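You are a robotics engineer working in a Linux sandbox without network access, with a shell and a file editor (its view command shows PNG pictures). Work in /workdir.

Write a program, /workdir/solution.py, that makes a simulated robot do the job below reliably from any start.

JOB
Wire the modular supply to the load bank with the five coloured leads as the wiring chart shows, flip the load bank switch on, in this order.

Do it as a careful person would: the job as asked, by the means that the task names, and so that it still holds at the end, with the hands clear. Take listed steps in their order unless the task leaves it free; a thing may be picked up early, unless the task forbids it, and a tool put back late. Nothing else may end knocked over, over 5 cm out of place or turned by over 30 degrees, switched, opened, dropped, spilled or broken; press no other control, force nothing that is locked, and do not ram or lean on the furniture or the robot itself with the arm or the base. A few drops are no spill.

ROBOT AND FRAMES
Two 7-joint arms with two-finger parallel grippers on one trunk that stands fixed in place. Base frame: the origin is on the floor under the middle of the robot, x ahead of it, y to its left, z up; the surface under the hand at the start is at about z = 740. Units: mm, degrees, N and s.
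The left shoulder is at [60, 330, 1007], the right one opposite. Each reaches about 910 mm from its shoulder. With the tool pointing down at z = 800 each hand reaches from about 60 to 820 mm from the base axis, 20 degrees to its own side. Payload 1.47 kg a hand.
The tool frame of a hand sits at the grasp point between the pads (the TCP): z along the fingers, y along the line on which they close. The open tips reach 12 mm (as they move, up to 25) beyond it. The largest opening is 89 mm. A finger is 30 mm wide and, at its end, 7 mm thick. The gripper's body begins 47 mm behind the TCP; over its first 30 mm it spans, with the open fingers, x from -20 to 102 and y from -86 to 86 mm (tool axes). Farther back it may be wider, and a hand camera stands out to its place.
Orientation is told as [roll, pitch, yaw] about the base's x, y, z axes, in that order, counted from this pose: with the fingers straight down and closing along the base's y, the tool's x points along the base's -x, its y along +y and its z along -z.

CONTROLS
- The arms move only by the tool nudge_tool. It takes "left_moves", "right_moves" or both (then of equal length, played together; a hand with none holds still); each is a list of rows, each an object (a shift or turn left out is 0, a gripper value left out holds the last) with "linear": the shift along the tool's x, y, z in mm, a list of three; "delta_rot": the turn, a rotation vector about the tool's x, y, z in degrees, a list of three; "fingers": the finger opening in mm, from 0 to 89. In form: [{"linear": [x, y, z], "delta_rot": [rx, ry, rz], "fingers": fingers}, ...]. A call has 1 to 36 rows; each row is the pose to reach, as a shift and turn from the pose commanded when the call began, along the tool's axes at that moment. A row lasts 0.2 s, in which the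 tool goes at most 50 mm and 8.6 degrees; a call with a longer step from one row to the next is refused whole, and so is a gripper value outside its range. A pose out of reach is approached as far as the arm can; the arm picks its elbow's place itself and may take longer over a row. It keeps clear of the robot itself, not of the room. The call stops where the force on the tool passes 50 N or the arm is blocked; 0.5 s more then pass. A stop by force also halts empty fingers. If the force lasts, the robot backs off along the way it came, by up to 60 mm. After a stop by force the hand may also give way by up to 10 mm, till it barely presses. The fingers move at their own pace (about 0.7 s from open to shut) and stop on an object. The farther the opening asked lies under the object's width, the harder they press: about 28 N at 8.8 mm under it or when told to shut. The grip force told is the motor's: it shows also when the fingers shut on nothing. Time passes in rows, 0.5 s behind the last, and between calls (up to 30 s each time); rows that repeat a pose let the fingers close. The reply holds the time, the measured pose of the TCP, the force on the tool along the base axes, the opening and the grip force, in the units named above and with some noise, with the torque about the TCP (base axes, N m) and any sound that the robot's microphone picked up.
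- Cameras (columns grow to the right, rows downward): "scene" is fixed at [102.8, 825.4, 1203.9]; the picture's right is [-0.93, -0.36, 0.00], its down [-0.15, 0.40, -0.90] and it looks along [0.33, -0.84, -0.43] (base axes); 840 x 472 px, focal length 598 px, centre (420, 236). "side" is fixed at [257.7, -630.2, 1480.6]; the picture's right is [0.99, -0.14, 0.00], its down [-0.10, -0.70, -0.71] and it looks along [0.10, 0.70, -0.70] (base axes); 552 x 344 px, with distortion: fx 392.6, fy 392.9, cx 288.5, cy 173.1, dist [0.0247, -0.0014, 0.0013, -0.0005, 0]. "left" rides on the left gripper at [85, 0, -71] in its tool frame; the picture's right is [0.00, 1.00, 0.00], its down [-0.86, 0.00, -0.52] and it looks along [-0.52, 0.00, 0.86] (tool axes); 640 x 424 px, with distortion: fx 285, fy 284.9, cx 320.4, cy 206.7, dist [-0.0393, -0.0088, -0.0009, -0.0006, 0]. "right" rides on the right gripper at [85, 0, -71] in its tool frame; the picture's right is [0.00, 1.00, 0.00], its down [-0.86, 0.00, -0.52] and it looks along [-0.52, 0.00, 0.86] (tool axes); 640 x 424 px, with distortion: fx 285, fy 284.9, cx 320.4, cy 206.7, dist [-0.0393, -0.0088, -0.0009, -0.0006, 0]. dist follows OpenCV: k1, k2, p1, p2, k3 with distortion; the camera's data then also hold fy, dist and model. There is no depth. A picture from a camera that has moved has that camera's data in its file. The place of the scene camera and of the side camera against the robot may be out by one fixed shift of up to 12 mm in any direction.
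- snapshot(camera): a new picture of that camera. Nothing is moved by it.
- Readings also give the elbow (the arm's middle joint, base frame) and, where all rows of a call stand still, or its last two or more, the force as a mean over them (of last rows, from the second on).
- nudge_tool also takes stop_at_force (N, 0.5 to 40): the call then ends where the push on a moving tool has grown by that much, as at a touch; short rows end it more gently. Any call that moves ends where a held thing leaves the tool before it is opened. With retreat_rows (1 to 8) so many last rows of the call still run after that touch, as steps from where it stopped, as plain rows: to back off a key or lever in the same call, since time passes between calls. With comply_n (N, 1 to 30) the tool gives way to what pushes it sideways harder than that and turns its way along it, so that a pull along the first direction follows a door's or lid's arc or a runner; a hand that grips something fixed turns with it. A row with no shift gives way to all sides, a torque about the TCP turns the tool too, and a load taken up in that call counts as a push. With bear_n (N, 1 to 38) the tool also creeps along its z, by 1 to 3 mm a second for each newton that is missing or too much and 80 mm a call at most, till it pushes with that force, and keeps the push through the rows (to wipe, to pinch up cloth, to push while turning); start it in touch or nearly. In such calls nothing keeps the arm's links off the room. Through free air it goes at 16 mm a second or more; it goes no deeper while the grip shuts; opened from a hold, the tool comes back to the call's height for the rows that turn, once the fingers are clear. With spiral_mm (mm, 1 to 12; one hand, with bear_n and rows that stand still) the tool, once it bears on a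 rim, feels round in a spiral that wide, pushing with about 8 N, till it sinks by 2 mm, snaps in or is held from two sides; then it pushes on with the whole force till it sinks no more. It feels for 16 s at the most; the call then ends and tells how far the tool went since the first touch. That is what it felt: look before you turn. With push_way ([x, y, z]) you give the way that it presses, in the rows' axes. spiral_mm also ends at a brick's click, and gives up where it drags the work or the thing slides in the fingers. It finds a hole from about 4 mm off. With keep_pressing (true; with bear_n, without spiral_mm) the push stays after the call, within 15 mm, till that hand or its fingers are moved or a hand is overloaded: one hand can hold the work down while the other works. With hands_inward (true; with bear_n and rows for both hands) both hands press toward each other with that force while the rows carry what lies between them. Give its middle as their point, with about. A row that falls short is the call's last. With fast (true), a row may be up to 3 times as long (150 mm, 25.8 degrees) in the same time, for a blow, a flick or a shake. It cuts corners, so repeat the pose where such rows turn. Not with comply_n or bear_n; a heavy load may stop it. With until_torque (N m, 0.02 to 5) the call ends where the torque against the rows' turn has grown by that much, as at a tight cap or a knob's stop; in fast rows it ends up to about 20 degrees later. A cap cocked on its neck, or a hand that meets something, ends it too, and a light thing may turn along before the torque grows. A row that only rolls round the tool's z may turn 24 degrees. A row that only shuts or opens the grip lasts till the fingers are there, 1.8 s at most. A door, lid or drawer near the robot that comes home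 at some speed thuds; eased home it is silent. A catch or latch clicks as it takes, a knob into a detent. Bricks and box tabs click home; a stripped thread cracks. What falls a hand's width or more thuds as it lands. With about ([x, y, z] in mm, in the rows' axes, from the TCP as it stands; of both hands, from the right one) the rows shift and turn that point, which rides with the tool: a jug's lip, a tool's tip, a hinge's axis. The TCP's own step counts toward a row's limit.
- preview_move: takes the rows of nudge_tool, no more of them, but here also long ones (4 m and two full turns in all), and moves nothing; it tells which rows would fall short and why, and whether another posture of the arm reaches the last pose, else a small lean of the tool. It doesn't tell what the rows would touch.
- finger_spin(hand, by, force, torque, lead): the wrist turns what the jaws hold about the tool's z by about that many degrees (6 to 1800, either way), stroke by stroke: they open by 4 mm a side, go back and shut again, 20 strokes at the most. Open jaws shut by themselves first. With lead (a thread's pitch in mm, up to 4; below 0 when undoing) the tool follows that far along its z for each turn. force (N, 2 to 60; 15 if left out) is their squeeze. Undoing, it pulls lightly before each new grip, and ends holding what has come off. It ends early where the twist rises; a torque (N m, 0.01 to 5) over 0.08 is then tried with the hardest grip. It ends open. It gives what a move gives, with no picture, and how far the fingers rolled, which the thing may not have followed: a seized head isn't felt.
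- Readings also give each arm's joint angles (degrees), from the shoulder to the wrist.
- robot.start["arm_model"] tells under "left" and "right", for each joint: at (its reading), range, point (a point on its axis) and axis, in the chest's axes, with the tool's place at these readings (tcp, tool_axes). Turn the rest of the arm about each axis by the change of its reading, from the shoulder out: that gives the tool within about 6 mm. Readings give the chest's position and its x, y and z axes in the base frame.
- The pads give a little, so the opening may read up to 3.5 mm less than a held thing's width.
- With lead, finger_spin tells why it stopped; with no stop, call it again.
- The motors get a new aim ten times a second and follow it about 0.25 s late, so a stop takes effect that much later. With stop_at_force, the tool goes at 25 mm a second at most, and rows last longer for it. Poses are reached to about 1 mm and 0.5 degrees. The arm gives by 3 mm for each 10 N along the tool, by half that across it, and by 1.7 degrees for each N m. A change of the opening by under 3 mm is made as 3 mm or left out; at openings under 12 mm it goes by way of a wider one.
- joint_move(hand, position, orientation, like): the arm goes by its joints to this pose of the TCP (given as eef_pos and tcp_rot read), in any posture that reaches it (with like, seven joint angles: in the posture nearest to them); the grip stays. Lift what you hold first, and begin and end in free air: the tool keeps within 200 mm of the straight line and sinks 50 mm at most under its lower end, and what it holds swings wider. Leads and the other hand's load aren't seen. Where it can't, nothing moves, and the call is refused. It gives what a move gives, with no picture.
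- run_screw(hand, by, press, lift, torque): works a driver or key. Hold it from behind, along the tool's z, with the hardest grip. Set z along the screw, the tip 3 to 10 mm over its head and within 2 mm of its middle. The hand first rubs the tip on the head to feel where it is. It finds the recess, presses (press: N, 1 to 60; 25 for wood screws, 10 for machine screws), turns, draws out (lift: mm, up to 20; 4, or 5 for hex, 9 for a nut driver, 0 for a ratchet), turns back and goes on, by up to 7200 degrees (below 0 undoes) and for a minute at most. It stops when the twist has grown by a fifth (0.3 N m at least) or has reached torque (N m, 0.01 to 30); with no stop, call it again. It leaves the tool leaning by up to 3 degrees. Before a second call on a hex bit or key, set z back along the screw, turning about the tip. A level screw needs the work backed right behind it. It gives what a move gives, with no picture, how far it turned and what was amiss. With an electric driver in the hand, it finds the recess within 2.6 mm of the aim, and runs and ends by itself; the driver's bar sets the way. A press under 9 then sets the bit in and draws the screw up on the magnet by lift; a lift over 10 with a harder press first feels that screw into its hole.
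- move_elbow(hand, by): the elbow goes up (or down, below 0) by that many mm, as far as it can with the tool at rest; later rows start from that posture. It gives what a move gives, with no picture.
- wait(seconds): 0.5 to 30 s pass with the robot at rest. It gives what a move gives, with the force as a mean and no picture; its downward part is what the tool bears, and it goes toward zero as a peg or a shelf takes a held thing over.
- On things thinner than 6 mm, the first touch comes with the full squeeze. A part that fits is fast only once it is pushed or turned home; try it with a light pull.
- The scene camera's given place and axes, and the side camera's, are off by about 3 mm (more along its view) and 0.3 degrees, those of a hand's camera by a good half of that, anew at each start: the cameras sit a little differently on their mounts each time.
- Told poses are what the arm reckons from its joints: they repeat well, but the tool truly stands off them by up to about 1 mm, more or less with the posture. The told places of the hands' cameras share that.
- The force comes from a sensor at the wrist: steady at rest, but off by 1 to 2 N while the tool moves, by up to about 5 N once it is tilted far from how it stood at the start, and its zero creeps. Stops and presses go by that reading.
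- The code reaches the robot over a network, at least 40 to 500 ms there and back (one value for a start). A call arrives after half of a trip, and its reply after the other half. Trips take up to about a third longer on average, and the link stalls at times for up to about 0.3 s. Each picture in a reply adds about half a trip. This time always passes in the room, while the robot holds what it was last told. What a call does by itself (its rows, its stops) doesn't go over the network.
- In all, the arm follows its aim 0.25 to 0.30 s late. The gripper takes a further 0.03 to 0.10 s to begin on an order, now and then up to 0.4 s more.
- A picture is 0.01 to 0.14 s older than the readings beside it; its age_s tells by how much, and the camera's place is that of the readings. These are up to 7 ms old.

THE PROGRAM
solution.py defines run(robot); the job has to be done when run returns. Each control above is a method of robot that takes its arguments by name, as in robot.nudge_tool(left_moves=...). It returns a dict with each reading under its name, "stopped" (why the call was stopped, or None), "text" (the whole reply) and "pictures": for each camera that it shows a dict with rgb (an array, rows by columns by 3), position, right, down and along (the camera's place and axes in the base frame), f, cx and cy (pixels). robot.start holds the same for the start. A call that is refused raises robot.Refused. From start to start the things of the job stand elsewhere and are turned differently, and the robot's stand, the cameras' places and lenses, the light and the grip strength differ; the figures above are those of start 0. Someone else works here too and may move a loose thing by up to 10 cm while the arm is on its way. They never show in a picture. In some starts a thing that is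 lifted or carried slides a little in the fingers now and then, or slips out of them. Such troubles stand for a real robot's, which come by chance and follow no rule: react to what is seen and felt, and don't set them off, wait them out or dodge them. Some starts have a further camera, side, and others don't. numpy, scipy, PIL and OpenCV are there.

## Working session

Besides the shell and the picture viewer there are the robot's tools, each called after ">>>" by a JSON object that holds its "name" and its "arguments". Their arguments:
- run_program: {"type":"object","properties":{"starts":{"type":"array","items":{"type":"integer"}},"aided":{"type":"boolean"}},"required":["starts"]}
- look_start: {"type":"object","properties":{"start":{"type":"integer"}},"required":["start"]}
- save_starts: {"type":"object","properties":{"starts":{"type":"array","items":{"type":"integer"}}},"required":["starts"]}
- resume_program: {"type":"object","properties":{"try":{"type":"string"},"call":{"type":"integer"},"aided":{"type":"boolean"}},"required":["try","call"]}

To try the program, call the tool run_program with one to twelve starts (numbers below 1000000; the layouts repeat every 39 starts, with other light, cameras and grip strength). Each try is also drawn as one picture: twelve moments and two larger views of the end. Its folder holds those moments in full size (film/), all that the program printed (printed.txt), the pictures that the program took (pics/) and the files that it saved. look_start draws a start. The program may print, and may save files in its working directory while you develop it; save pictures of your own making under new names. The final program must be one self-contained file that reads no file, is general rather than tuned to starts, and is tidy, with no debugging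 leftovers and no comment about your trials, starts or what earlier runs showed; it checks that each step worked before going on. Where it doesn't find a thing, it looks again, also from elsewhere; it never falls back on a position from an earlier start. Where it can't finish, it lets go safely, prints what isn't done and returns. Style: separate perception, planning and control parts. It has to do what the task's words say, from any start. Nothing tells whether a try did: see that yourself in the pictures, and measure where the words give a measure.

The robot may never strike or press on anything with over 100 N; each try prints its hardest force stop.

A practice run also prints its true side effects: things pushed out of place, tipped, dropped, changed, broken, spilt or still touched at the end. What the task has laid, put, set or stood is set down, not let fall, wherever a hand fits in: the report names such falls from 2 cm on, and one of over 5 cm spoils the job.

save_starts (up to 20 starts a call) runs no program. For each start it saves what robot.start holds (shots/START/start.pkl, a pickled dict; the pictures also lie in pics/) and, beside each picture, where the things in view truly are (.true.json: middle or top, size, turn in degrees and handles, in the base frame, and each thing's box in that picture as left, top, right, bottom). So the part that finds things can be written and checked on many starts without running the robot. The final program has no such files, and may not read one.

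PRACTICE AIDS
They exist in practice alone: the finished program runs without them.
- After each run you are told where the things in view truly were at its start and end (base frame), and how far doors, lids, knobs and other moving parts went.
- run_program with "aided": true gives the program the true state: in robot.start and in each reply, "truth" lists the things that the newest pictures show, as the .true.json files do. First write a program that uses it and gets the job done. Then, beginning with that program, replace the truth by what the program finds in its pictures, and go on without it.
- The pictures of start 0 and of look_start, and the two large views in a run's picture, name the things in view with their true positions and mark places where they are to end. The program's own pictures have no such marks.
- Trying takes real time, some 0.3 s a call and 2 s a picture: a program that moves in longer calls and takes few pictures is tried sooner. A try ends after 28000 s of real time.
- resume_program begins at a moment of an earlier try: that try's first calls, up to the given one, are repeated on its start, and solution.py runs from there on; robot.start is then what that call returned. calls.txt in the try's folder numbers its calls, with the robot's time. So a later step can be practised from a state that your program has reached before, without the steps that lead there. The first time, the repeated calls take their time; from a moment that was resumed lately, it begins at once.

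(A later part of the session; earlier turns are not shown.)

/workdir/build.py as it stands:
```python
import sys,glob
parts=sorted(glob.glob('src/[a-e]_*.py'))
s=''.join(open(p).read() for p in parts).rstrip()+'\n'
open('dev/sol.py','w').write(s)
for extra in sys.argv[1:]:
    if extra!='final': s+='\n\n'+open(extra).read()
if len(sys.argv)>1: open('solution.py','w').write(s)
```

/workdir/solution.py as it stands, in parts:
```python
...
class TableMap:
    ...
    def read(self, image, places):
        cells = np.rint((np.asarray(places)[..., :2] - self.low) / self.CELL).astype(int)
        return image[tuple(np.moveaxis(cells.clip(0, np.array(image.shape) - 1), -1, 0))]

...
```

```bash
cd /workdir && cat src/d_control.py
```

```text
# ======================================================================================
# Control
# ======================================================================================

ROW_SHIFT, ROW_TURN, MAX_ROWS = 45.0, 7.2, 36
LOWEST_ELBOW = 1100.0
TOUCH_FORCE, SNAG_FORCE, PUSH_FORCE = 4.0, 10.0, 41.0
# What the opening reads on a cord, on a plug, and on a plug held squarely by its narrow faces.
CORD_WIDTHS, PLUG_WIDTHS, FLAT_WIDTHS = (2.0, 6.5), (12.5, 21.0), (15.6, 18.0)


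class Rig:
    """The two arms and their cameras, in the bench frame."""

    def __init__(self, robot):
        self.robot, self.reply, self.sounds = robot, robot.start, ""
        self.origin, self.yaw = np.zeros(3), 0.0
        self.camera_offsets = {hand: np.zeros(3) for hand in HANDS}
        self.table_chroma = dict.fromkeys(HANDS)
        self.postures = {}
        self.aims = {hand: np.zeros(6) for hand in HANDS}
        self._aim_where_it_is(HANDS)

    def set_frame(self, origin, yaw):
        """Go on in the frame that has this origin and yaw in the present one."""
        for hand, aim in self.aims.items():
            self.aims[hand] = pose((aim[:3] - origin) @ turn(yaw), aim[5] - yaw, aim[4], aim[3])
        self.origin, self.yaw = self.origin + turn(self.yaw) @ origin, self.yaw + yaw

    def tool(self, hand):
        lean, pitch, yaw = self.reply[f"{hand}_tcp_rot"]
        position = (self.reply[f"{hand}_eef_pos"] - self.origin) @ turn(self.yaw)
        return pose(position, wrapped(yaw - self.yaw, self.aims[hand][5]), pitch, lean)

    def shoulders(self):
        start = self.robot.start
        points = np.array([start["arm_model"][hand]["point"][0] for hand in HANDS])
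        return (start["chest position"] + points @ start["chest axes"] - self.origin) @ turn(self.yaw)

    def force(self, hand):
        return np.array(self.reply[f"{hand}_contact_force"]) @ turn(self.yaw)

    def width(self, hand):
        return self.reply[f"{hand}_width"]

    def holds_plug(self, hand):
        return PLUG_WIDTHS[0] < self.width(hand) < PLUG_WIDTHS[1]

    def listen(self):
        self.sounds = ""

    def latched(self):
        """Whether a plug was heard to snap in, and not to pop out again, since listen."""
        return self.sounds.rfind("snap") > self.sounds.rfind("pop")

    def look(self, hand):
        shot, tool = self.robot.snapshot(camera=hand)["pictures"][hand], self.tool(hand)
        position = (shot["position"] - self.origin) @ turn(self.yaw) + tool_axes(tool) @ self.camera_offsets[hand]
        axes = np.array([shot["right"], shot["down"], shot["along"]]) @ turn(self.yaw)
        return Picture(shot, position, axes, tool, self.width(hand), self.table_chroma[hand])

    def move(self, paths, fingers=None, guard=None, hold=0):
        """Lead the hands through their lists of poses together; False if they were stopped.

        fingers maps hands to openings, and guard is the rise in force that ends the move.
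        """
        hands, fingers = list(paths), fingers or {}
        rows = self._rows(paths)
        rows += [rows[-1]] * hold
        while rows:
            turned = [abs(row[:, 3:] - [self.aims[hand][3:] for hand in hands]).max() for row in rows]
            count = min([MAX_ROWS, len(rows)] + [k for k, angle in enumerate(turned) if angle > 140])
            part, rows = rows[:count], rows[count:]
            arguments = {f"{hand}_moves": [self._step(hand, row[k], fingers.get(hand)) for row in part]
                         for k, hand in enumerate(hands)}
            self._nudge({**arguments, "stop_at_force": guard} if guard else arguments)
            if not self.reply["stopped"]:
                self.aims.update(zip(hands, part[-1]))
                continue
            self._aim_where_it_is(hands)
            if "left the tool" not in self.reply["stopped"]:
                return False
            # One hand has lost what it held; the move goes on, and the caller sees the empty grip.
            here = np.array([self.aims[hand] for hand in hands])
            rest = part[np.argmin([abs(row - here).sum() for row in part]):] + rows
            rows = self._rows({hand: [row[k] for row in rest] for k, hand in enumerate(hands)})
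        return True

    def go(self, hand, *path, fingers=None, **options):
        return self.move({hand: path}, {hand: fingers}, **options)

    def shift(self, hand, shift, **options):
        return self.go(hand, moved(self.aims[hand], shift), **options)

    def travel(self, paths, fingers=None):
        """A move through free air; True if the hands arrived."""
        self.move(paths, fingers, hold=1)
        astray = [hand for hand in paths if np.linalg.norm((self.tool(hand) - self.aims[hand])[:3]) > 2.5]
        self._aim_where_it_is(astray)
        return all(np.linalg.norm((self.tool(hand) - path[-1])[:3]) < 6 for hand, path in paths.items())

    def grip(self, hand, opening):
        self.go(hand, self.aims[hand], fingers=opening, hold=2)
        return self.width(hand)

    def shut(self, hand):
        """Close in small steps, so that a cord in the way slides aside instead of being wedged."""
        openings = [*np.arange(round(self.width(hand)) - 3, 12, -3), 0, 0]
        self._nudge({f"{hand}_moves": [self._step(hand, self.aims[hand], opening) for opening in openings]})
        if self.reply["stopped"]:
            self._aim_where_it_is([hand])
        return self.width(hand)

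    def open_wide(self):
        if min(map(self.width, HANDS)) < OPEN - 3:
            self.move({hand: [self.aims[hand]] for hand in HANDS}, dict.fromkeys(HANDS, OPEN), hold=1)

    def reaches(self, hand, *path):
        reply = self.robot.preview_move(**{f"{hand}_moves": [self._step(hand, tool, None) for tool in path]})
        return "every row is in reach" in reply["text"]

    def trim(self, hand, target):
        """Take out what the arm is off that pose by its own reading."""
        error = (target - self.tool(hand))[:3]
        if 0.5 < np.linalg.norm(error) < 4:
            self.shift(hand, error, hold=1)

    def lift_elbow(self, hand):
        """Raise an elbow that has sunk toward the height of the furniture behind the robot."""
        if self.reply[f"{hand}_elbow"][2] < LOWEST_ELBOW:
            with contextlib.suppress(self.robot.Refused):
                self.reply = self.robot.move_elbow(hand=hand, by=LOWEST_ELBOW + 60 - self.reply[f"{hand}_elbow"][2])
                self._aim_where_it_is([hand])

    def keep_posture(self, hand):
        """In free air, undo the elbow's drift since the first call of this at the same pose."""
        angles = np.array(self.reply[f"{hand}_joint angles"])
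        usual = self.postures.setdefault(hand, angles)
        if abs(angles - usual).max() > 15:
            with contextlib.suppress(self.robot.Refused):
                self.reply = self.robot.joint_move(hand=hand, position=self.reply[f"{hand}_eef_pos"],
                                                   orientation=self.reply[f"{hand}_tcp_rot"], like=usual.tolist())
                self._aim_where_it_is([hand])

    def _nudge(self, arguments):
        self.reply = self.robot.nudge_tool(**arguments)
        self.sounds += " ".join(line for line in self.reply["text"].splitlines() if line.startswith("heard"))

    def _aim_where_it_is(self, hands):
        self.aims.update({hand: self.tool(hand) for hand in hands})

    def _rows(self, paths):
        rows, last = [], np.array([self.aims[hand] for hand in paths])
        for waypoint in np.stack(list(paths.values()), 1):
            change = waypoint - last
            count = max(1, np.linalg.norm(change[:, :3], axis=1).max() / ROW_SHIFT,
                        np.linalg.norm(change[:, 3:], axis=1).max() / ROW_TURN)
            rows += list(np.linspace(last, waypoint, int(np.ceil(count)) + 1)[1:])
            last = waypoint
        return rows

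    def _step(self, hand, target, opening):
        axes = tool_axes(self.aims[hand])
        row = {"linear": ((target - self.aims[hand])[:3] @ axes).tolist(),
               "delta_rot": Rotation.from_matrix(axes.T @ tool_axes(target)).as_rotvec(degrees=True).tolist()}
        return row if opening is None else {**row, "fingers": float(opening)}


def rise(rig, hand):
    """Draw the hand back along its fingers, then up to where it may travel."""
    tool = rig.aims[hand]
    if tool[2] < TRAVEL_HEIGHT - 5:
        backed = moved(tool, -30 * tool_axes(tool)[:, 2])
        rig.travel({hand: [backed, pose((*backed[:2], max(TRAVEL_HEIGHT, backed[2])), tool[5])]})


def close_on(rig, grasp):
    """From just above, go down and grip; returns the width held, or None if the way is blocked."""
    hand, target, unloaded = grasp.hand, grasp.tool, rig.force(grasp.hand)
    if grasp.kind == CORD:
        rig.go(hand, grasp.backed_off(-2.5), guard=TOUCH_FORCE)
        if rig.tool(hand)[2] > target[2] + 3:
            return None
        rig.shift(hand, (0, 0, 0.3))
    elif rig.go(hand, target, guard=TOUCH_FORCE, hold=1):
        rig.trim(hand, target)
    elif rig.tool(hand)[2] > target[2] + 4:
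        return None
    if grasp.risk > CROSSED and np.linalg.norm(rig.force(hand) - unloaded) > 1.5:
        return None
    return rig.shut(hand)


def lower_to(rig, hand, target, lift=None):
    """Carry what is held to that pose and lower it till it rests; where it snags, lower it there."""
    here = rig.aims[hand]
    lift = max(22, lift or min(0.3 * np.linalg.norm((target - here)[:2]), 50))
    slope = (target - here)[:3] * np.clip((lift - 22) / 160, 0, 0.25)
    path = [moved(here, (0, 0, 22)), moved(here, slope + [0, 0, lift]),
            moved(target, -slope + [0, 0, lift]), moved(target, (0, 0, 22))]
    if rig.go(hand, *path, guard=SNAG_FORCE):
        rig.go(hand, target, guard=TOUCH_FORCE)
    else:
        rig.shift(hand, (0, 0, target[2] - rig.aims[hand][2]), guard=TOUCH_FORCE)


def set_down(rig, hand, target, opening, lift=None):
    lower_to(rig, hand, target, lift)
    rig.grip(hand, opening)
    rise(rig, hand)


def roll_over(rig, hand, target):
    """Rest the held plug on its edge, and draw the loosened fingers off sideways to tip it flat."""
    lower_to(rig, hand, target)
    rig.shift(hand, (0, 0, 1.5), fingers=19, hold=3)
    rig.shift(hand, -32 * tool_axes(target)[:, 2] * [1, 1, 0], guard=SNAG_FORCE)
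    rig.shift(hand, (0, 0, 8), fingers=PLUG_OPENING, hold=2)
    rise(rig, hand)


def push_home(rig, hand, entry):
    """From a first touch, push along x till the plug snaps in; returns how far it went in.

    The push goes in steps, between which the hand gives way across it and keeps its angles.
    """
    touched, limited = rig.tool(hand)[0], 0
    for _ in range(10):
        force, tool = rig.force(hand), rig.tool(hand)
        missed = -force[0] > 18 and tool[0] < touched + 1.1
        if rig.latched() or missed or limited == 3 or not rig.holds_plug(hand):
            break
        step = np.clip((PUSH_FORCE + force[0]) / 1.8, 0.5, 4.5)
        limited += step < 3
        change = [step, 0.15 * force[1], 0.25 * force[2] + 0.25 * step, *(entry - tool)[3:]]
        rig.go(hand, rig.aims[hand] + change, hold=1)
    # The push is taken off, so that the hand doesn't spring forward when it lets go.
    tool = rig.tool(hand)
    rig.go(hand, pose(tool[:3] + [2, 0, 0], pitch=entry[4]), hold=1)
    return tool[0] - touched


def flip_switch(rig, hand, knob):
    """Push the knob along its track with the shut fingers, till it clicks over or stops."""
    beside = pose(knob + [0, 27, 22])
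    rig.travel({hand: [moved(beside, (0, 0, 45))]}, {hand: 0})
    rig.grip(hand, 0)
    rig.go(hand, beside, guard=TOUCH_FORCE)
    rig.listen()
    for _ in range(16):
        rig.shift(hand, (0, -4, 0), hold=1)
        push, at_end = rig.force(hand)[1], rig.tool(hand)[1] < KNOB_ON[1] + 23
        if push > PUSH_FORCE - 5 or (push > 3 and (at_end or "click" in rig.sounds)):
            break
    rig.go(hand, moved(rig.tool(hand), (0, 5, 0)))
    rig.shift(hand, (0, 0, 50))


def let_go(rig, hand):
    """Lower whatever the hand still holds till it rests, and open."""
    if CORD_WIDTHS[0] < rig.width(hand) < PLUG_WIDTHS[1] and rig.reply[f"{hand}_grip_force"] > 10:
        rig.shift(hand, (0, 0, TIP_REACH - rig.aims[hand][2]), guard=TOUCH_FORCE)
        rig.grip(hand, PLUG_OPENING)
    rise(rig, hand)
```

```bash
cd /workdir && cat src/e_job.py
```

```text
# ======================================================================================
# The job
# ======================================================================================

MAX_ROUNDS = 60


class Unfinished(Exception):
    """The job can't go on."""


class Job:
    """The steps of the job, and what is known so far of the bench and the leads."""

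    def __init__(self, robot):
        self.rig = Rig(robot)
        self.sockets, self.wiring = {}, {}
        self.seated = {colour: set() for colour in COLOURS}
        self.history, self.planner = History(), None

    def socket(self, colour, hand):
        return self.sockets[hand][self.wiring[colour][hand]]

    def open_hands(self, colour):
        return [hand for hand in HANDS if hand not in self.seated[colour]]

    def wired(self):
        return not any(self.open_hands(colour) for colour in COLOURS)

    def look_with_both(self, x, y, z, pitch):
        """A picture from either hand, mirroring each other; they open only there, clear of the cords."""
        rig, paths = self.rig, {hand: [pose((x, SIDE[hand] * y, z), pitch=pitch)] for hand in HANDS}
        for _ in range(3):
            if rig.travel(paths) or not rig.reply["stopped"]:
                rig.open_wide()
                return {hand: rig.look(hand) for hand in HANDS}
            for hand in HANDS:
                rig.lift_elbow(hand)
                rig.shift(hand, (0, 0, 30))
        raise Unfinished("an arm is blocked")

    @staticmethod
    def parked(hand):
        return pose((-110, SIDE[hand] * 330, 240))

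    # ---- finding the bench

    def find_bench(self):
        """Find the boxes from high up; the same pictures calibrate the hands' cameras."""
        rig, taken = self.rig, []
        for x, y, z, pitch in ((400, 220, 1030, 20), (400, 190, 1100, -5), (350, 260, 1120, -15), (450, 170, 1140, 5)):
            taken.append(self.look_with_both(x, y, z, pitch))
            if len(taken) == 1:
                rig.table_chroma = {hand: taken[0][hand].table_chroma for hand in HANDS}
            elif (frame := find_boxes(list(taken[-1].values()))) is not None:
                break
        else:
            raise Unfinished("the supply and the load bank weren't found")
        rig.camera_offsets = {hand: camera_offset([pictures[hand] for pictures in taken]) for hand in HANDS}
        rig.set_frame(np.array([*frame[:2], TABLE_HEIGHT]), frame[2])

    def find_sockets(self):
        """Measure both rows of sockets and lay the frame along them, till it hardly needs turning."""
        rig = self.rig
        for nearer in (0, 5, -10, 10, -15):
            level = self.look_with_both(-115 + nearer, 125, 105, -25)
            steep = self.look_with_both(-55 + nearer, 125, 120, -8)
            shifts = {hand: socket_shift([level[hand], steep[hand]], hand) for hand in HANDS}
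            if any(shift is None for shift in shifts.values()):
                continue
            middles = {hand: SOCKETS[hand].mean(0) + shifts[hand] for hand in HANDS}
            origin = (shifts["left"] + shifts["right"]) / 2
            origin[2] *= abs(origin[2]) > 3
            yaw = heading_of(middles["left"] - middles["right"]) - 90
            yaw *= abs(yaw) > 0.6
            rig.set_frame(origin, yaw)
            if abs(yaw) < 1.5:
                self.sockets = {hand: SOCKETS[hand] - SOCKETS[hand].mean(0) + (middles[hand] - origin) @ turn(yaw)
                                for hand in HANDS}
                return
        raise Unfinished("the sockets weren't found")

    def read_wiring(self):
        """Read the labels over the sockets and then the chart; each attempt looks from elsewhere."""
        for nearer, hand, x, z in ((0, "left", -130, 360), (12, "right", -110, 340), (-12, "left", -80, 330)):
            faces = self.look_with_both(-115 + nearer, 125, 105, -25)
            labels = {side: [read_label(faces[side], socket, side) for socket in self.sockets[side]] for side in HANDS}
            paths = {side: [self.parked(side)] for side in HANDS}
            paths[hand] = [pose((x, SIDE[hand] * 20, z), SIDE[hand] * 5, pitch=-35)]
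            self.rig.travel(paths)
            self.wiring = read_chart(self.rig.look(hand), labels)
            if self.wiring:
                return
        raise Unfinished("the wiring chart couldn't be read")

    # ---- wiring

    def survey(self, attempt):
        """The table from above; later attempts look from somewhat other places."""
        aside = (0, 40, -30)[attempt % 3]
        near_edge = 370 - self.rig.origin[0]
        rows = [self.look_with_both(x, 200 + aside, 275, 12) for x in (-45, near_edge)]
        if not aside:
            for hand in HANDS:
                self.rig.keep_posture(hand)
        return TableMap([picture for row in rows for picture in row.values()])

    def work_on_a_lead(self, table):
        """Choose a lead, and either plug it in or bring an end of it to a better place."""
        self.planner = Planner(table, self.rig.shoulders(), self.history)
        leads, ends = {}, {}
        for colour in filter(self.open_hands, COLOURS):
            anchors = [self.socket(colour, hand) for hand in self.seated[colour]]
            if lead := table.lead(colour, anchors):
                leads[colour] = lead
                ends[colour] = loose_ends(colour, lead, self.open_hands(colour), anchors[0] if anchors else None)
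        if not ends:
            return False
        loops = {colour: finished_loop([self.socket(colour, hand) for hand in HANDS]) for colour in ends}
        colour = self.planner.next_colour(ends, loops, table.lies_on(leads))
        if end := self.planner.end_in_the_way(colour, ends, loops):
            self.clear_away(end)
            return True
        self.history.rounds[colour] += 1

        grasps = self.choose_grasps(ends[colour])
        ready = [grasp for grasp in grasps if grasp.kind == READY]
        if ready and (len(ready) == len(grasps) or self.history.rounds[colour] % 7 == 0):
            self.connect(ready)
        elif grasps:
            self.rearrange(min((grasp for grasp in grasps if grasp.kind != READY), key=self.planner.cost))
        return bool(grasps)

    def choose_grasps(self, ends):
        """Look closely at the ends, and find the best grasp for each that has one."""
        rig, table = self.rig, self.planner.table
        if len(ends) == 2 and ends[0].place[1] - ends[1].place[1] < HANDS_APART:
            ends = [max(ends, key=lambda end: SIDE[end.hand] * end.place[1])]
        paths = {hand: [self.parked(hand)] for hand in HANDS}
        paths.update({end.hand: [self.planner.view_from_above(end)] for end in ends})
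        rig.travel(paths, dict.fromkeys(HANDS, PLUG_OPENING))
        grasps = []
        for end in ends:
            end.picture = rig.look(end.hand)
            plug, close = plug_in_view(end.picture, end.colour, end.place)
            if end.plug and not plug and close.read(close.labels, end.place) == TABLE:
                return []
            end.plug = plug if plug and table.read(table.top, plug.centre) else None
            grasps.append(self.planner.best_grasp(end, close))
        return [grasp for grasp in grasps if grasp]

    def take(self, grasp):
        """Go over the grasp, correct it by a last look, and grip; returns the width held or None."""
        rig, hand = self.rig, grasp.hand
        above = grasp.backed_off(55)
        path = [above]
        if np.linalg.norm((above - rig.aims[hand])[:2]) > 70 or abs(above[5] - rig.aims[hand][5]) > 20 or above[3]:
            path.insert(0, grasp.backed_off(110))
        width = None
        rig.lift_elbow(hand)
        if rig.travel({hand: path}, {hand: grasp.opening}) and self.planner.correct(grasp, rig.look(hand)):
            rig.go(hand, grasp.backed_off(40))
            width = close_on(rig, grasp)
        low, high = CORD_WIDTHS if grasp.kind == CORD else PLUG_WIDTHS
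        if width is not None and low < width < high:
            return width
        self.history.failed_grasps.append(grasp)
        rig.grip(hand, grasp.opening)
        rise(rig, hand)
        return None

    def rearrange(self, grasp):
        """Bring an end to a better place, by towing its cord or by carrying its plug."""
        rig, hand = self.rig, grasp.hand
        other = other_hand(hand)
        rig.travel({other: [self.parked(other)]})
        shift = self.planner.tow_shift(grasp) if grasp.kind == CORD else None
        if grasp.kind == CORD and shift is None:
            self.history.failed_grasps.append(grasp)
        elif self.take(grasp) is None:
            return
        elif grasp.kind == CORD:
            set_down(rig, hand, moved(grasp.tool, shift + [0, 0, 1.5]), grasp.opening, min(0.5 * grasp.along, 60))
        else:
            self.lay_down(grasp)

    def clear_away(self, end):
        """Move that end out of another lead's way, if it is free to be taken."""
        self.history.clearings[end.colour] += 1
        for grasp in self.choose_grasps([end]):
            if grasp.holds_free_plug:
                self.rearrange(grasp)

    def lay_down(self, grasp):
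        """Lay the held plug flat on a clear place, rolling it over if it is held on its side."""
        rig, hand, end = self.rig, grasp.hand, grasp.end
        change = rig.aims[hand] - grasp.tool
        plug = Plug(end.place + change[:3], end.heading + change[5])
        self.history.moved_ends.append(end)
        if rig.width(hand) < FLAT_WIDTHS[0]:
            for tool in self.planner.rolling_poses(grasp, plug)[:24:2]:
                if rig.reaches(hand, moved(tool, (0, 0, 50)), tool):
                    self.history.rolls[end.colour, tool[3]] += 1
                    roll_over(rig, hand, tool)
                    return
        set_down(rig, hand, self.planner.laying_pose(grasp, plug), PLUG_OPENING)

    def connect(self, grasps):
        """Take the plugs, carry them together before their sockets, and put them in."""
        rig, held = self.rig, []
        for grasp in grasps:
            width = self.take(grasp)
            deep = rig.tool(grasp.hand)[2] < grasp.tool[2] + 2
            if width is not None and FLAT_WIDTHS[0] < width < FLAT_WIDTHS[1] and deep:
                held.append(grasp)
                continue
            for other in held:
                rig.grip(other.hand, PLUG_OPENING)
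                rise(rig, other.hand)
            if width is not None:
                self.history.failed_grasps.append(grasp)
                self.lay_down(grasp)
            return
        colour = held[0].end.colour
        arrived = rig.move({grasp.hand: carry_path(rig.aims[grasp.hand], self.socket(colour, grasp.hand))
                            for grasp in held}, guard=SNAG_FORCE, hold=1)
        for grasp in held:
            if arrived and rig.holds_plug(grasp.hand) and self.insert(colour, grasp.hand):
                self.seated[colour].add(grasp.hand)
            elif rig.holds_plug(grasp.hand):
                self.lay_down(grasp)
            else:
                rise(rig, grasp.hand)
        self.check_seats()

    def insert(self, colour, hand):
        """Put the plug that hovers before its socket in; if that fails, it is still held."""
        rig, socket = self.rig, self.socket(colour, hand)
        hover, ahead = rig.aims[hand], GRIP_BACK
        for higher in (0, 1.2, 2.5, -2.5):
            picture = rig.look(hand)
            plug = plug_in_hand(picture, ahead)
            entry = plug and entry_pose(plug, picture.tool, socket + [0, 0, higher])
            if entry is None or not rig.holds_plug(hand):
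                break
            before = moved(entry, (-9, 0, 0))
            if not rig.go(hand, before, guard=SNAG_FORCE, hold=1):
                break
            rig.trim(hand, before)
            rig.listen()
            rig.shift(hand, (22, 0, 0), guard=TOUCH_FORCE)
            entered = push_home(rig, hand, entry) > 3
            if entered and not rig.latched():
                push_home(rig, hand, entry)
            if rig.latched():
                rig.grip(hand, 22)
                rise(rig, hand)
                return True
            # A nose that has met the box's face tells how far the plug stands out of the fingers.
            ahead -= rig.tool(hand)[0] - entry[0]
            rig.shift(hand, (-16, 0, 0), hold=1)
            if entered or abs(ahead - GRIP_BACK) > 5:
                break
        rig.go(hand, hover)
        return False

    def check_seats(self):
        """Look at all plugs put in so far; press home those that stand out, and strike off lost ones."""
        for presses_left in (2, 1, 0):
            pictures, proud = self.look_with_both(-25, 125, TRAVEL_HEIGHT, 0), []
            for colour in COLOURS:
                for hand in list(self.seated[colour]):
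                    gap = seat_gap(pictures[hand], colour, self.socket(colour, hand))
                    if gap is None:
                        self.seated[colour].discard(hand)
                    elif gap > 3:
                        proud.append((colour, hand, gap))
            if not proud or not presses_left:
                return
            for plug in proud:
                self.press_home(*plug)

    def press_home(self, colour, hand, gap):
        rig = self.rig
        grip = body_grip(Plug(self.socket(colour, hand) - [BODY_HALF[0] + gap, 0, 0], 0), 0)
        rig.travel({hand: [moved(grip, (0, 0, 30))]}, {hand: 22})
        if rig.go(hand, grip, guard=TOUCH_FORCE, hold=1) and rig.shut(hand) > PLUG_WIDTHS[0]:
            rig.listen()
            push_home(rig, hand, grip)
        rig.grip(hand, 22)
        rise(rig, hand)

    def wire(self):
        idle = 0
        for _ in range(MAX_ROUNDS):
            idle = 0 if self.work_on_a_lead(self.survey(idle)) else idle + 1
            if self.wired():
                return
            if idle > 6:
                break
        raise Unfinished("not all leads could be plugged in")

    # ---- switching on

    def switch_on(self):
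        """Look at the knob and flip it, till it is seen to stand at ON."""
        for nearer in (0, 0, 20, -20, 0):
            knob = knob_place(self.look_with_both(10 + nearer, 125, 190, 0)["right"])
            if knob is not None and knob[1] < KNOB_ON[1] + 5:
                return
            if knob is not None:
                self.rig.travel({"left": [self.parked("left")]})
                flip_switch(self.rig, "right", knob)
        raise Unfinished("the load bank's switch wasn't seen to be on")

    def clear_hands(self):
        if self.sockets:
            for hand in HANDS:
                let_go(self.rig, hand)
            self.rig.travel({hand: [self.parked(hand)] for hand in HANDS})
            self.rig.open_wide()


def run(robot):
    job = Job(robot)
    try:
        job.find_bench()
        job.find_sockets()
        job.read_wiring()
        job.wire()
        job.switch_on()
    except (Unfinished, robot.Refused) as trouble:
        unwired = [colour for colour in COLOURS if job.open_hands(colour)]
        print(f"Not done: {trouble}. Leads not wired: {', '.join(unwired) or 'none'}. The switch isn't seen to be on.")
    finally:
        with contextlib.suppress(robot.Refused):
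            job.clear_hands()
```

```bash
cd /workdir && cat dev/lg.sh; for d in runs/026_*; do echo "== $d: $(grep -c . $d/log.txt) lines; clear $(grep -c END_IN_THE_WAY $d/log.txt); ins-false $(grep -c 'INSERT False' $d/log.txt); take-none $(grep -c 'TAKE None' $d/log.txt)"; tail -2 $d/printed.txt; done; python3 dev/grips.py 026 | tail -20
```

```text
#!/bin/bash
# condensed log: one line per round
grep '^NEXT_COL\|^CHOOSE\|^TAKE\|^INSERT\|^TOW\|^REST\|^LAYING\|^ROLLING\|^END\|Error\|^RIGHT\|^PRESS\|^  PIC [0-9]* survey left' runs/$1/log.txt | python3 -c "
import sys,re
out='';pic=None
for l in sys.stdin:
    l=re.sub(r' +',' ',l.strip()).replace('[ ','[').replace(' ]',']')
    if l.startswith('PIC'):
        pic=pic or l.split()[1]; continue
    if l.startswith('NEXT'): out+='\n'+str(pic)+' '+l.split()[1]+':'; pic=None
    elif l.startswith('CHOOSE'): out+=' '+','.join(f'{k[:2]}{h[0]}({float(x):.0f},{float(y):.0f})r{float(c):.1f}'+(f'a{float(a):.0f}' if k!='ready' else '') for k,h,x,y,c,a in re.findall(r'<\w+ (\w+) (\w+) \[(\S+) (\S+) .*?risk (\S+) cost \S+ along (\S+?)>',l))
    elif l.startswith('TAKE'): out+=' T'+l.split()[1][:4]
    elif l.startswith('INSERT'): out+=' I'+l.split()[1][0]
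    elif l.startswith('TOW'): out+=' tow'+re.sub(r'\.\d*','',l[9:])
    elif l.startswith('REST'): out+=' rest'+re.sub(r'\.\d*','',l[19:].split('p ')[0])
    elif l.startswith(('LAY','ROLL')): out+=' '+l[:3].lower()+str([round(float(x)) for x in re.findall(r'-?\d+\.\d*',l)[:6]]).replace(' ','')
    else: out+=' '+l[:40]
print(out)
"
== runs/026_start124210: 508 lines; clear 7; ins-false 0; take-none 0
== runs/026_start196703: 641 lines; clear 11; ins-false 0; take-none 0
== runs/026_start417750: 504 lines; clear 7; ins-false 0; take-none 0
== runs/026_start471215: 507 lines; clear 7; ins-false 0; take-none 0
== runs/026_start508475: 546 lines; clear 8; ins-false 0; take-none 0
== runs/026_start652353: 542 lines; clear 8; ins-false 0; take-none 0
== runs/026_start65631: 575 lines; clear 9; ins-false 0; take-none 0
== runs/026_start688726: 566 lines; clear 8; ins-false 1; take-none 0
== runs/026_start748682: 600 lines; clear 9; ins-false 0; take-none 0
== runs/026_start78028: 703 lines; clear 13; ins-false 0; take-none 2
== runs/026_start835760: 510 lines; clear 7; ins-false 0; take-none 0
== runs/026_start96458: 673 lines; clear 12; ins-false 0; take-none 0
148
calm F [0.3 0.6 1.  1.5]
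026_start78028 93 white ready None 0.12 [ 0.2  0.1 23.8] [-0.4  0.   1.4] stop [1.  0.5 2.1] 
```

```bash
cd /workdir && cp -r src /tmp/src_v5 && python3 build.py final && wc -l solution.py && awk 'length>120 {print FILENAME": "FNR": "length}' solution.py; python3 -m pyflakes solution.py 2>&1 | head; grep -n "print(\|open(\|pickle\|truth\|start [0-9]\|TODO\|debug" solution.py; python3 -c "import ast;ast.parse(open('solution.py').read())"; sed -n 335,400p solution.py
```

```text
1682 solution.py
python3.13: No module named pyflakes
1679:        print(f"Not done: {trouble}. Leads not wired: {', '.join(unwired) or 'none'}. The switch isn't seen to be on.")

    trials = grid(np.arange(-14, 15, 2), np.arange(-14, 15, 2), np.arange(-6, 7, 2))
    rough = trials[contrast(trials).argmax()]
    fit = optimize.minimize(lambda shift: -contrast(shift)[0], rough, method="Nelder-Mead",
                            options={"initial_simplex": rough + np.vstack([np.zeros(3), np.eye(3)]),
                                     "xatol": 0.02, "fatol": 1.0})
    return fit.x if -fit.fun > 0.12 else None


def read_glyph(picture, centre, up, half_height, light_ink):
    """The character printed round that point, centred and scaled, as a unit vector."""
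    steps = np.linspace(-half_height, half_height, 48)
    points = centre - steps[:, None, None] * up - steps[None, :, None] * np.array([0, 1.0, 0])
    ink = picture.sample(picture.grey, points) * (1 if light_ink else -1)
    low, high = np.percentile(ink, [30, 97])
    ink = np.clip((ink - low) / max(high - low, 1), 0, 1).astype(np.float32)
    blobs, _ = ndimage.label(ink > 0.45)
    rows, columns = np.nonzero(blobs == 1 + np.bincount(blobs[10:-10, 10:-10].ravel(), minlength=2)[1:].argmax())
    if len(rows) == 0:
        return np.zeros(256)
    size = int(np.ptp(rows)) + 3
    middle = ((columns.min() + columns.max()) / 2, (rows.min() + rows.max()) / 2)
    glyph = cv2.resize(cv2.getRectSubPix(ink, (size, size), middle), (16, 16), interpolation=cv2.INTER_AREA)
    glyph = cv2.GaussianBlur(glyph, (0, 0), 0.7).ravel()
    glyph -= glyph.mean()
    return glyph / max(np.linalg.norm(glyph), 1e-6)


def read_label(picture, socket, hand):
    return read_glyph(picture, socket + [0, 0, 27], np.array([0, 0, 1.0]), 12, light_ink=hand == "left")


def read_chart(chart, labels):
    """For each colour, the index of its socket on either box; None if the chart is unclear.

    The characters on the chart are matched with those printed over the sockets.
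    """
    up = turn(0, CHART_TILT)[:, 2]
    rows = CHART_FOOT + np.outer(CHART_ROWS, up)
    tiles = (rows[:, None] + [(0, CHART_TILE_Y, 0), (0, -CHART_TILE_Y, 0)]).reshape(-1, 1, 3)
    rim = grid([0], [-18, -15, 15, 18], [-12, 0, 12]) @ turn(0, CHART_TILT).T
    gaps = grid([0], [-15, 0, 15], [-16.8, 16.8]) @ turn(0, CHART_TILT).T
    gaps = np.concatenate([gaps, grid([0], [-23.5, 23.5], [-12, 12]) @ turn(0, CHART_TILT).T])
    fit = lambda shift: (chart.sample(chart.grey, tiles + gaps + shift).mean()
                         - chart.sample(chart.grey, tiles + rim + shift).mean())
    trials = grid([0], np.arange(-16, 17, 2), np.arange(-12, 13, 2)) @ turn(0, CHART_TILT).T
    rows = rows + climb(fit, max(trials, key=fit), [2, 1, 1], halvings=2)[0]

    places = {}
    for hand in HANDS:
        on_chart = [read_glyph(chart, row + [0, SIDE[hand] * CHART_TILE_Y, 0], up, 13.5, True) for row in rows]
        likeness = np.array(on_chart) @ np.array(labels[hand]).T
        _, places[hand] = optimize.linear_sum_assignment(-likeness)
        if likeness[range(5), places[hand]].min() < 0.55:
            return None

    bar = grid([0], np.r_[-110:-60:5, 65:115:5], [-3, 0, 3]) @ turn(0, CHART_TILT).T
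    shares = np.array([np.bincount(chart.labels_at(row + bar), minlength=9)[:5] / len(bar) for row in rows])
    _, colours = optimize.linear_sum_assignment(-shares)
    if np.sort(shares[range(5), colours])[1] < 0.5:
        return None
    return {COLOURS[colour]: {hand: int(places[hand][row]) for hand in HANDS}
            for row, colour in enumerate(colours)}


def _round_part(back, front, back_radius, front_radius):
```

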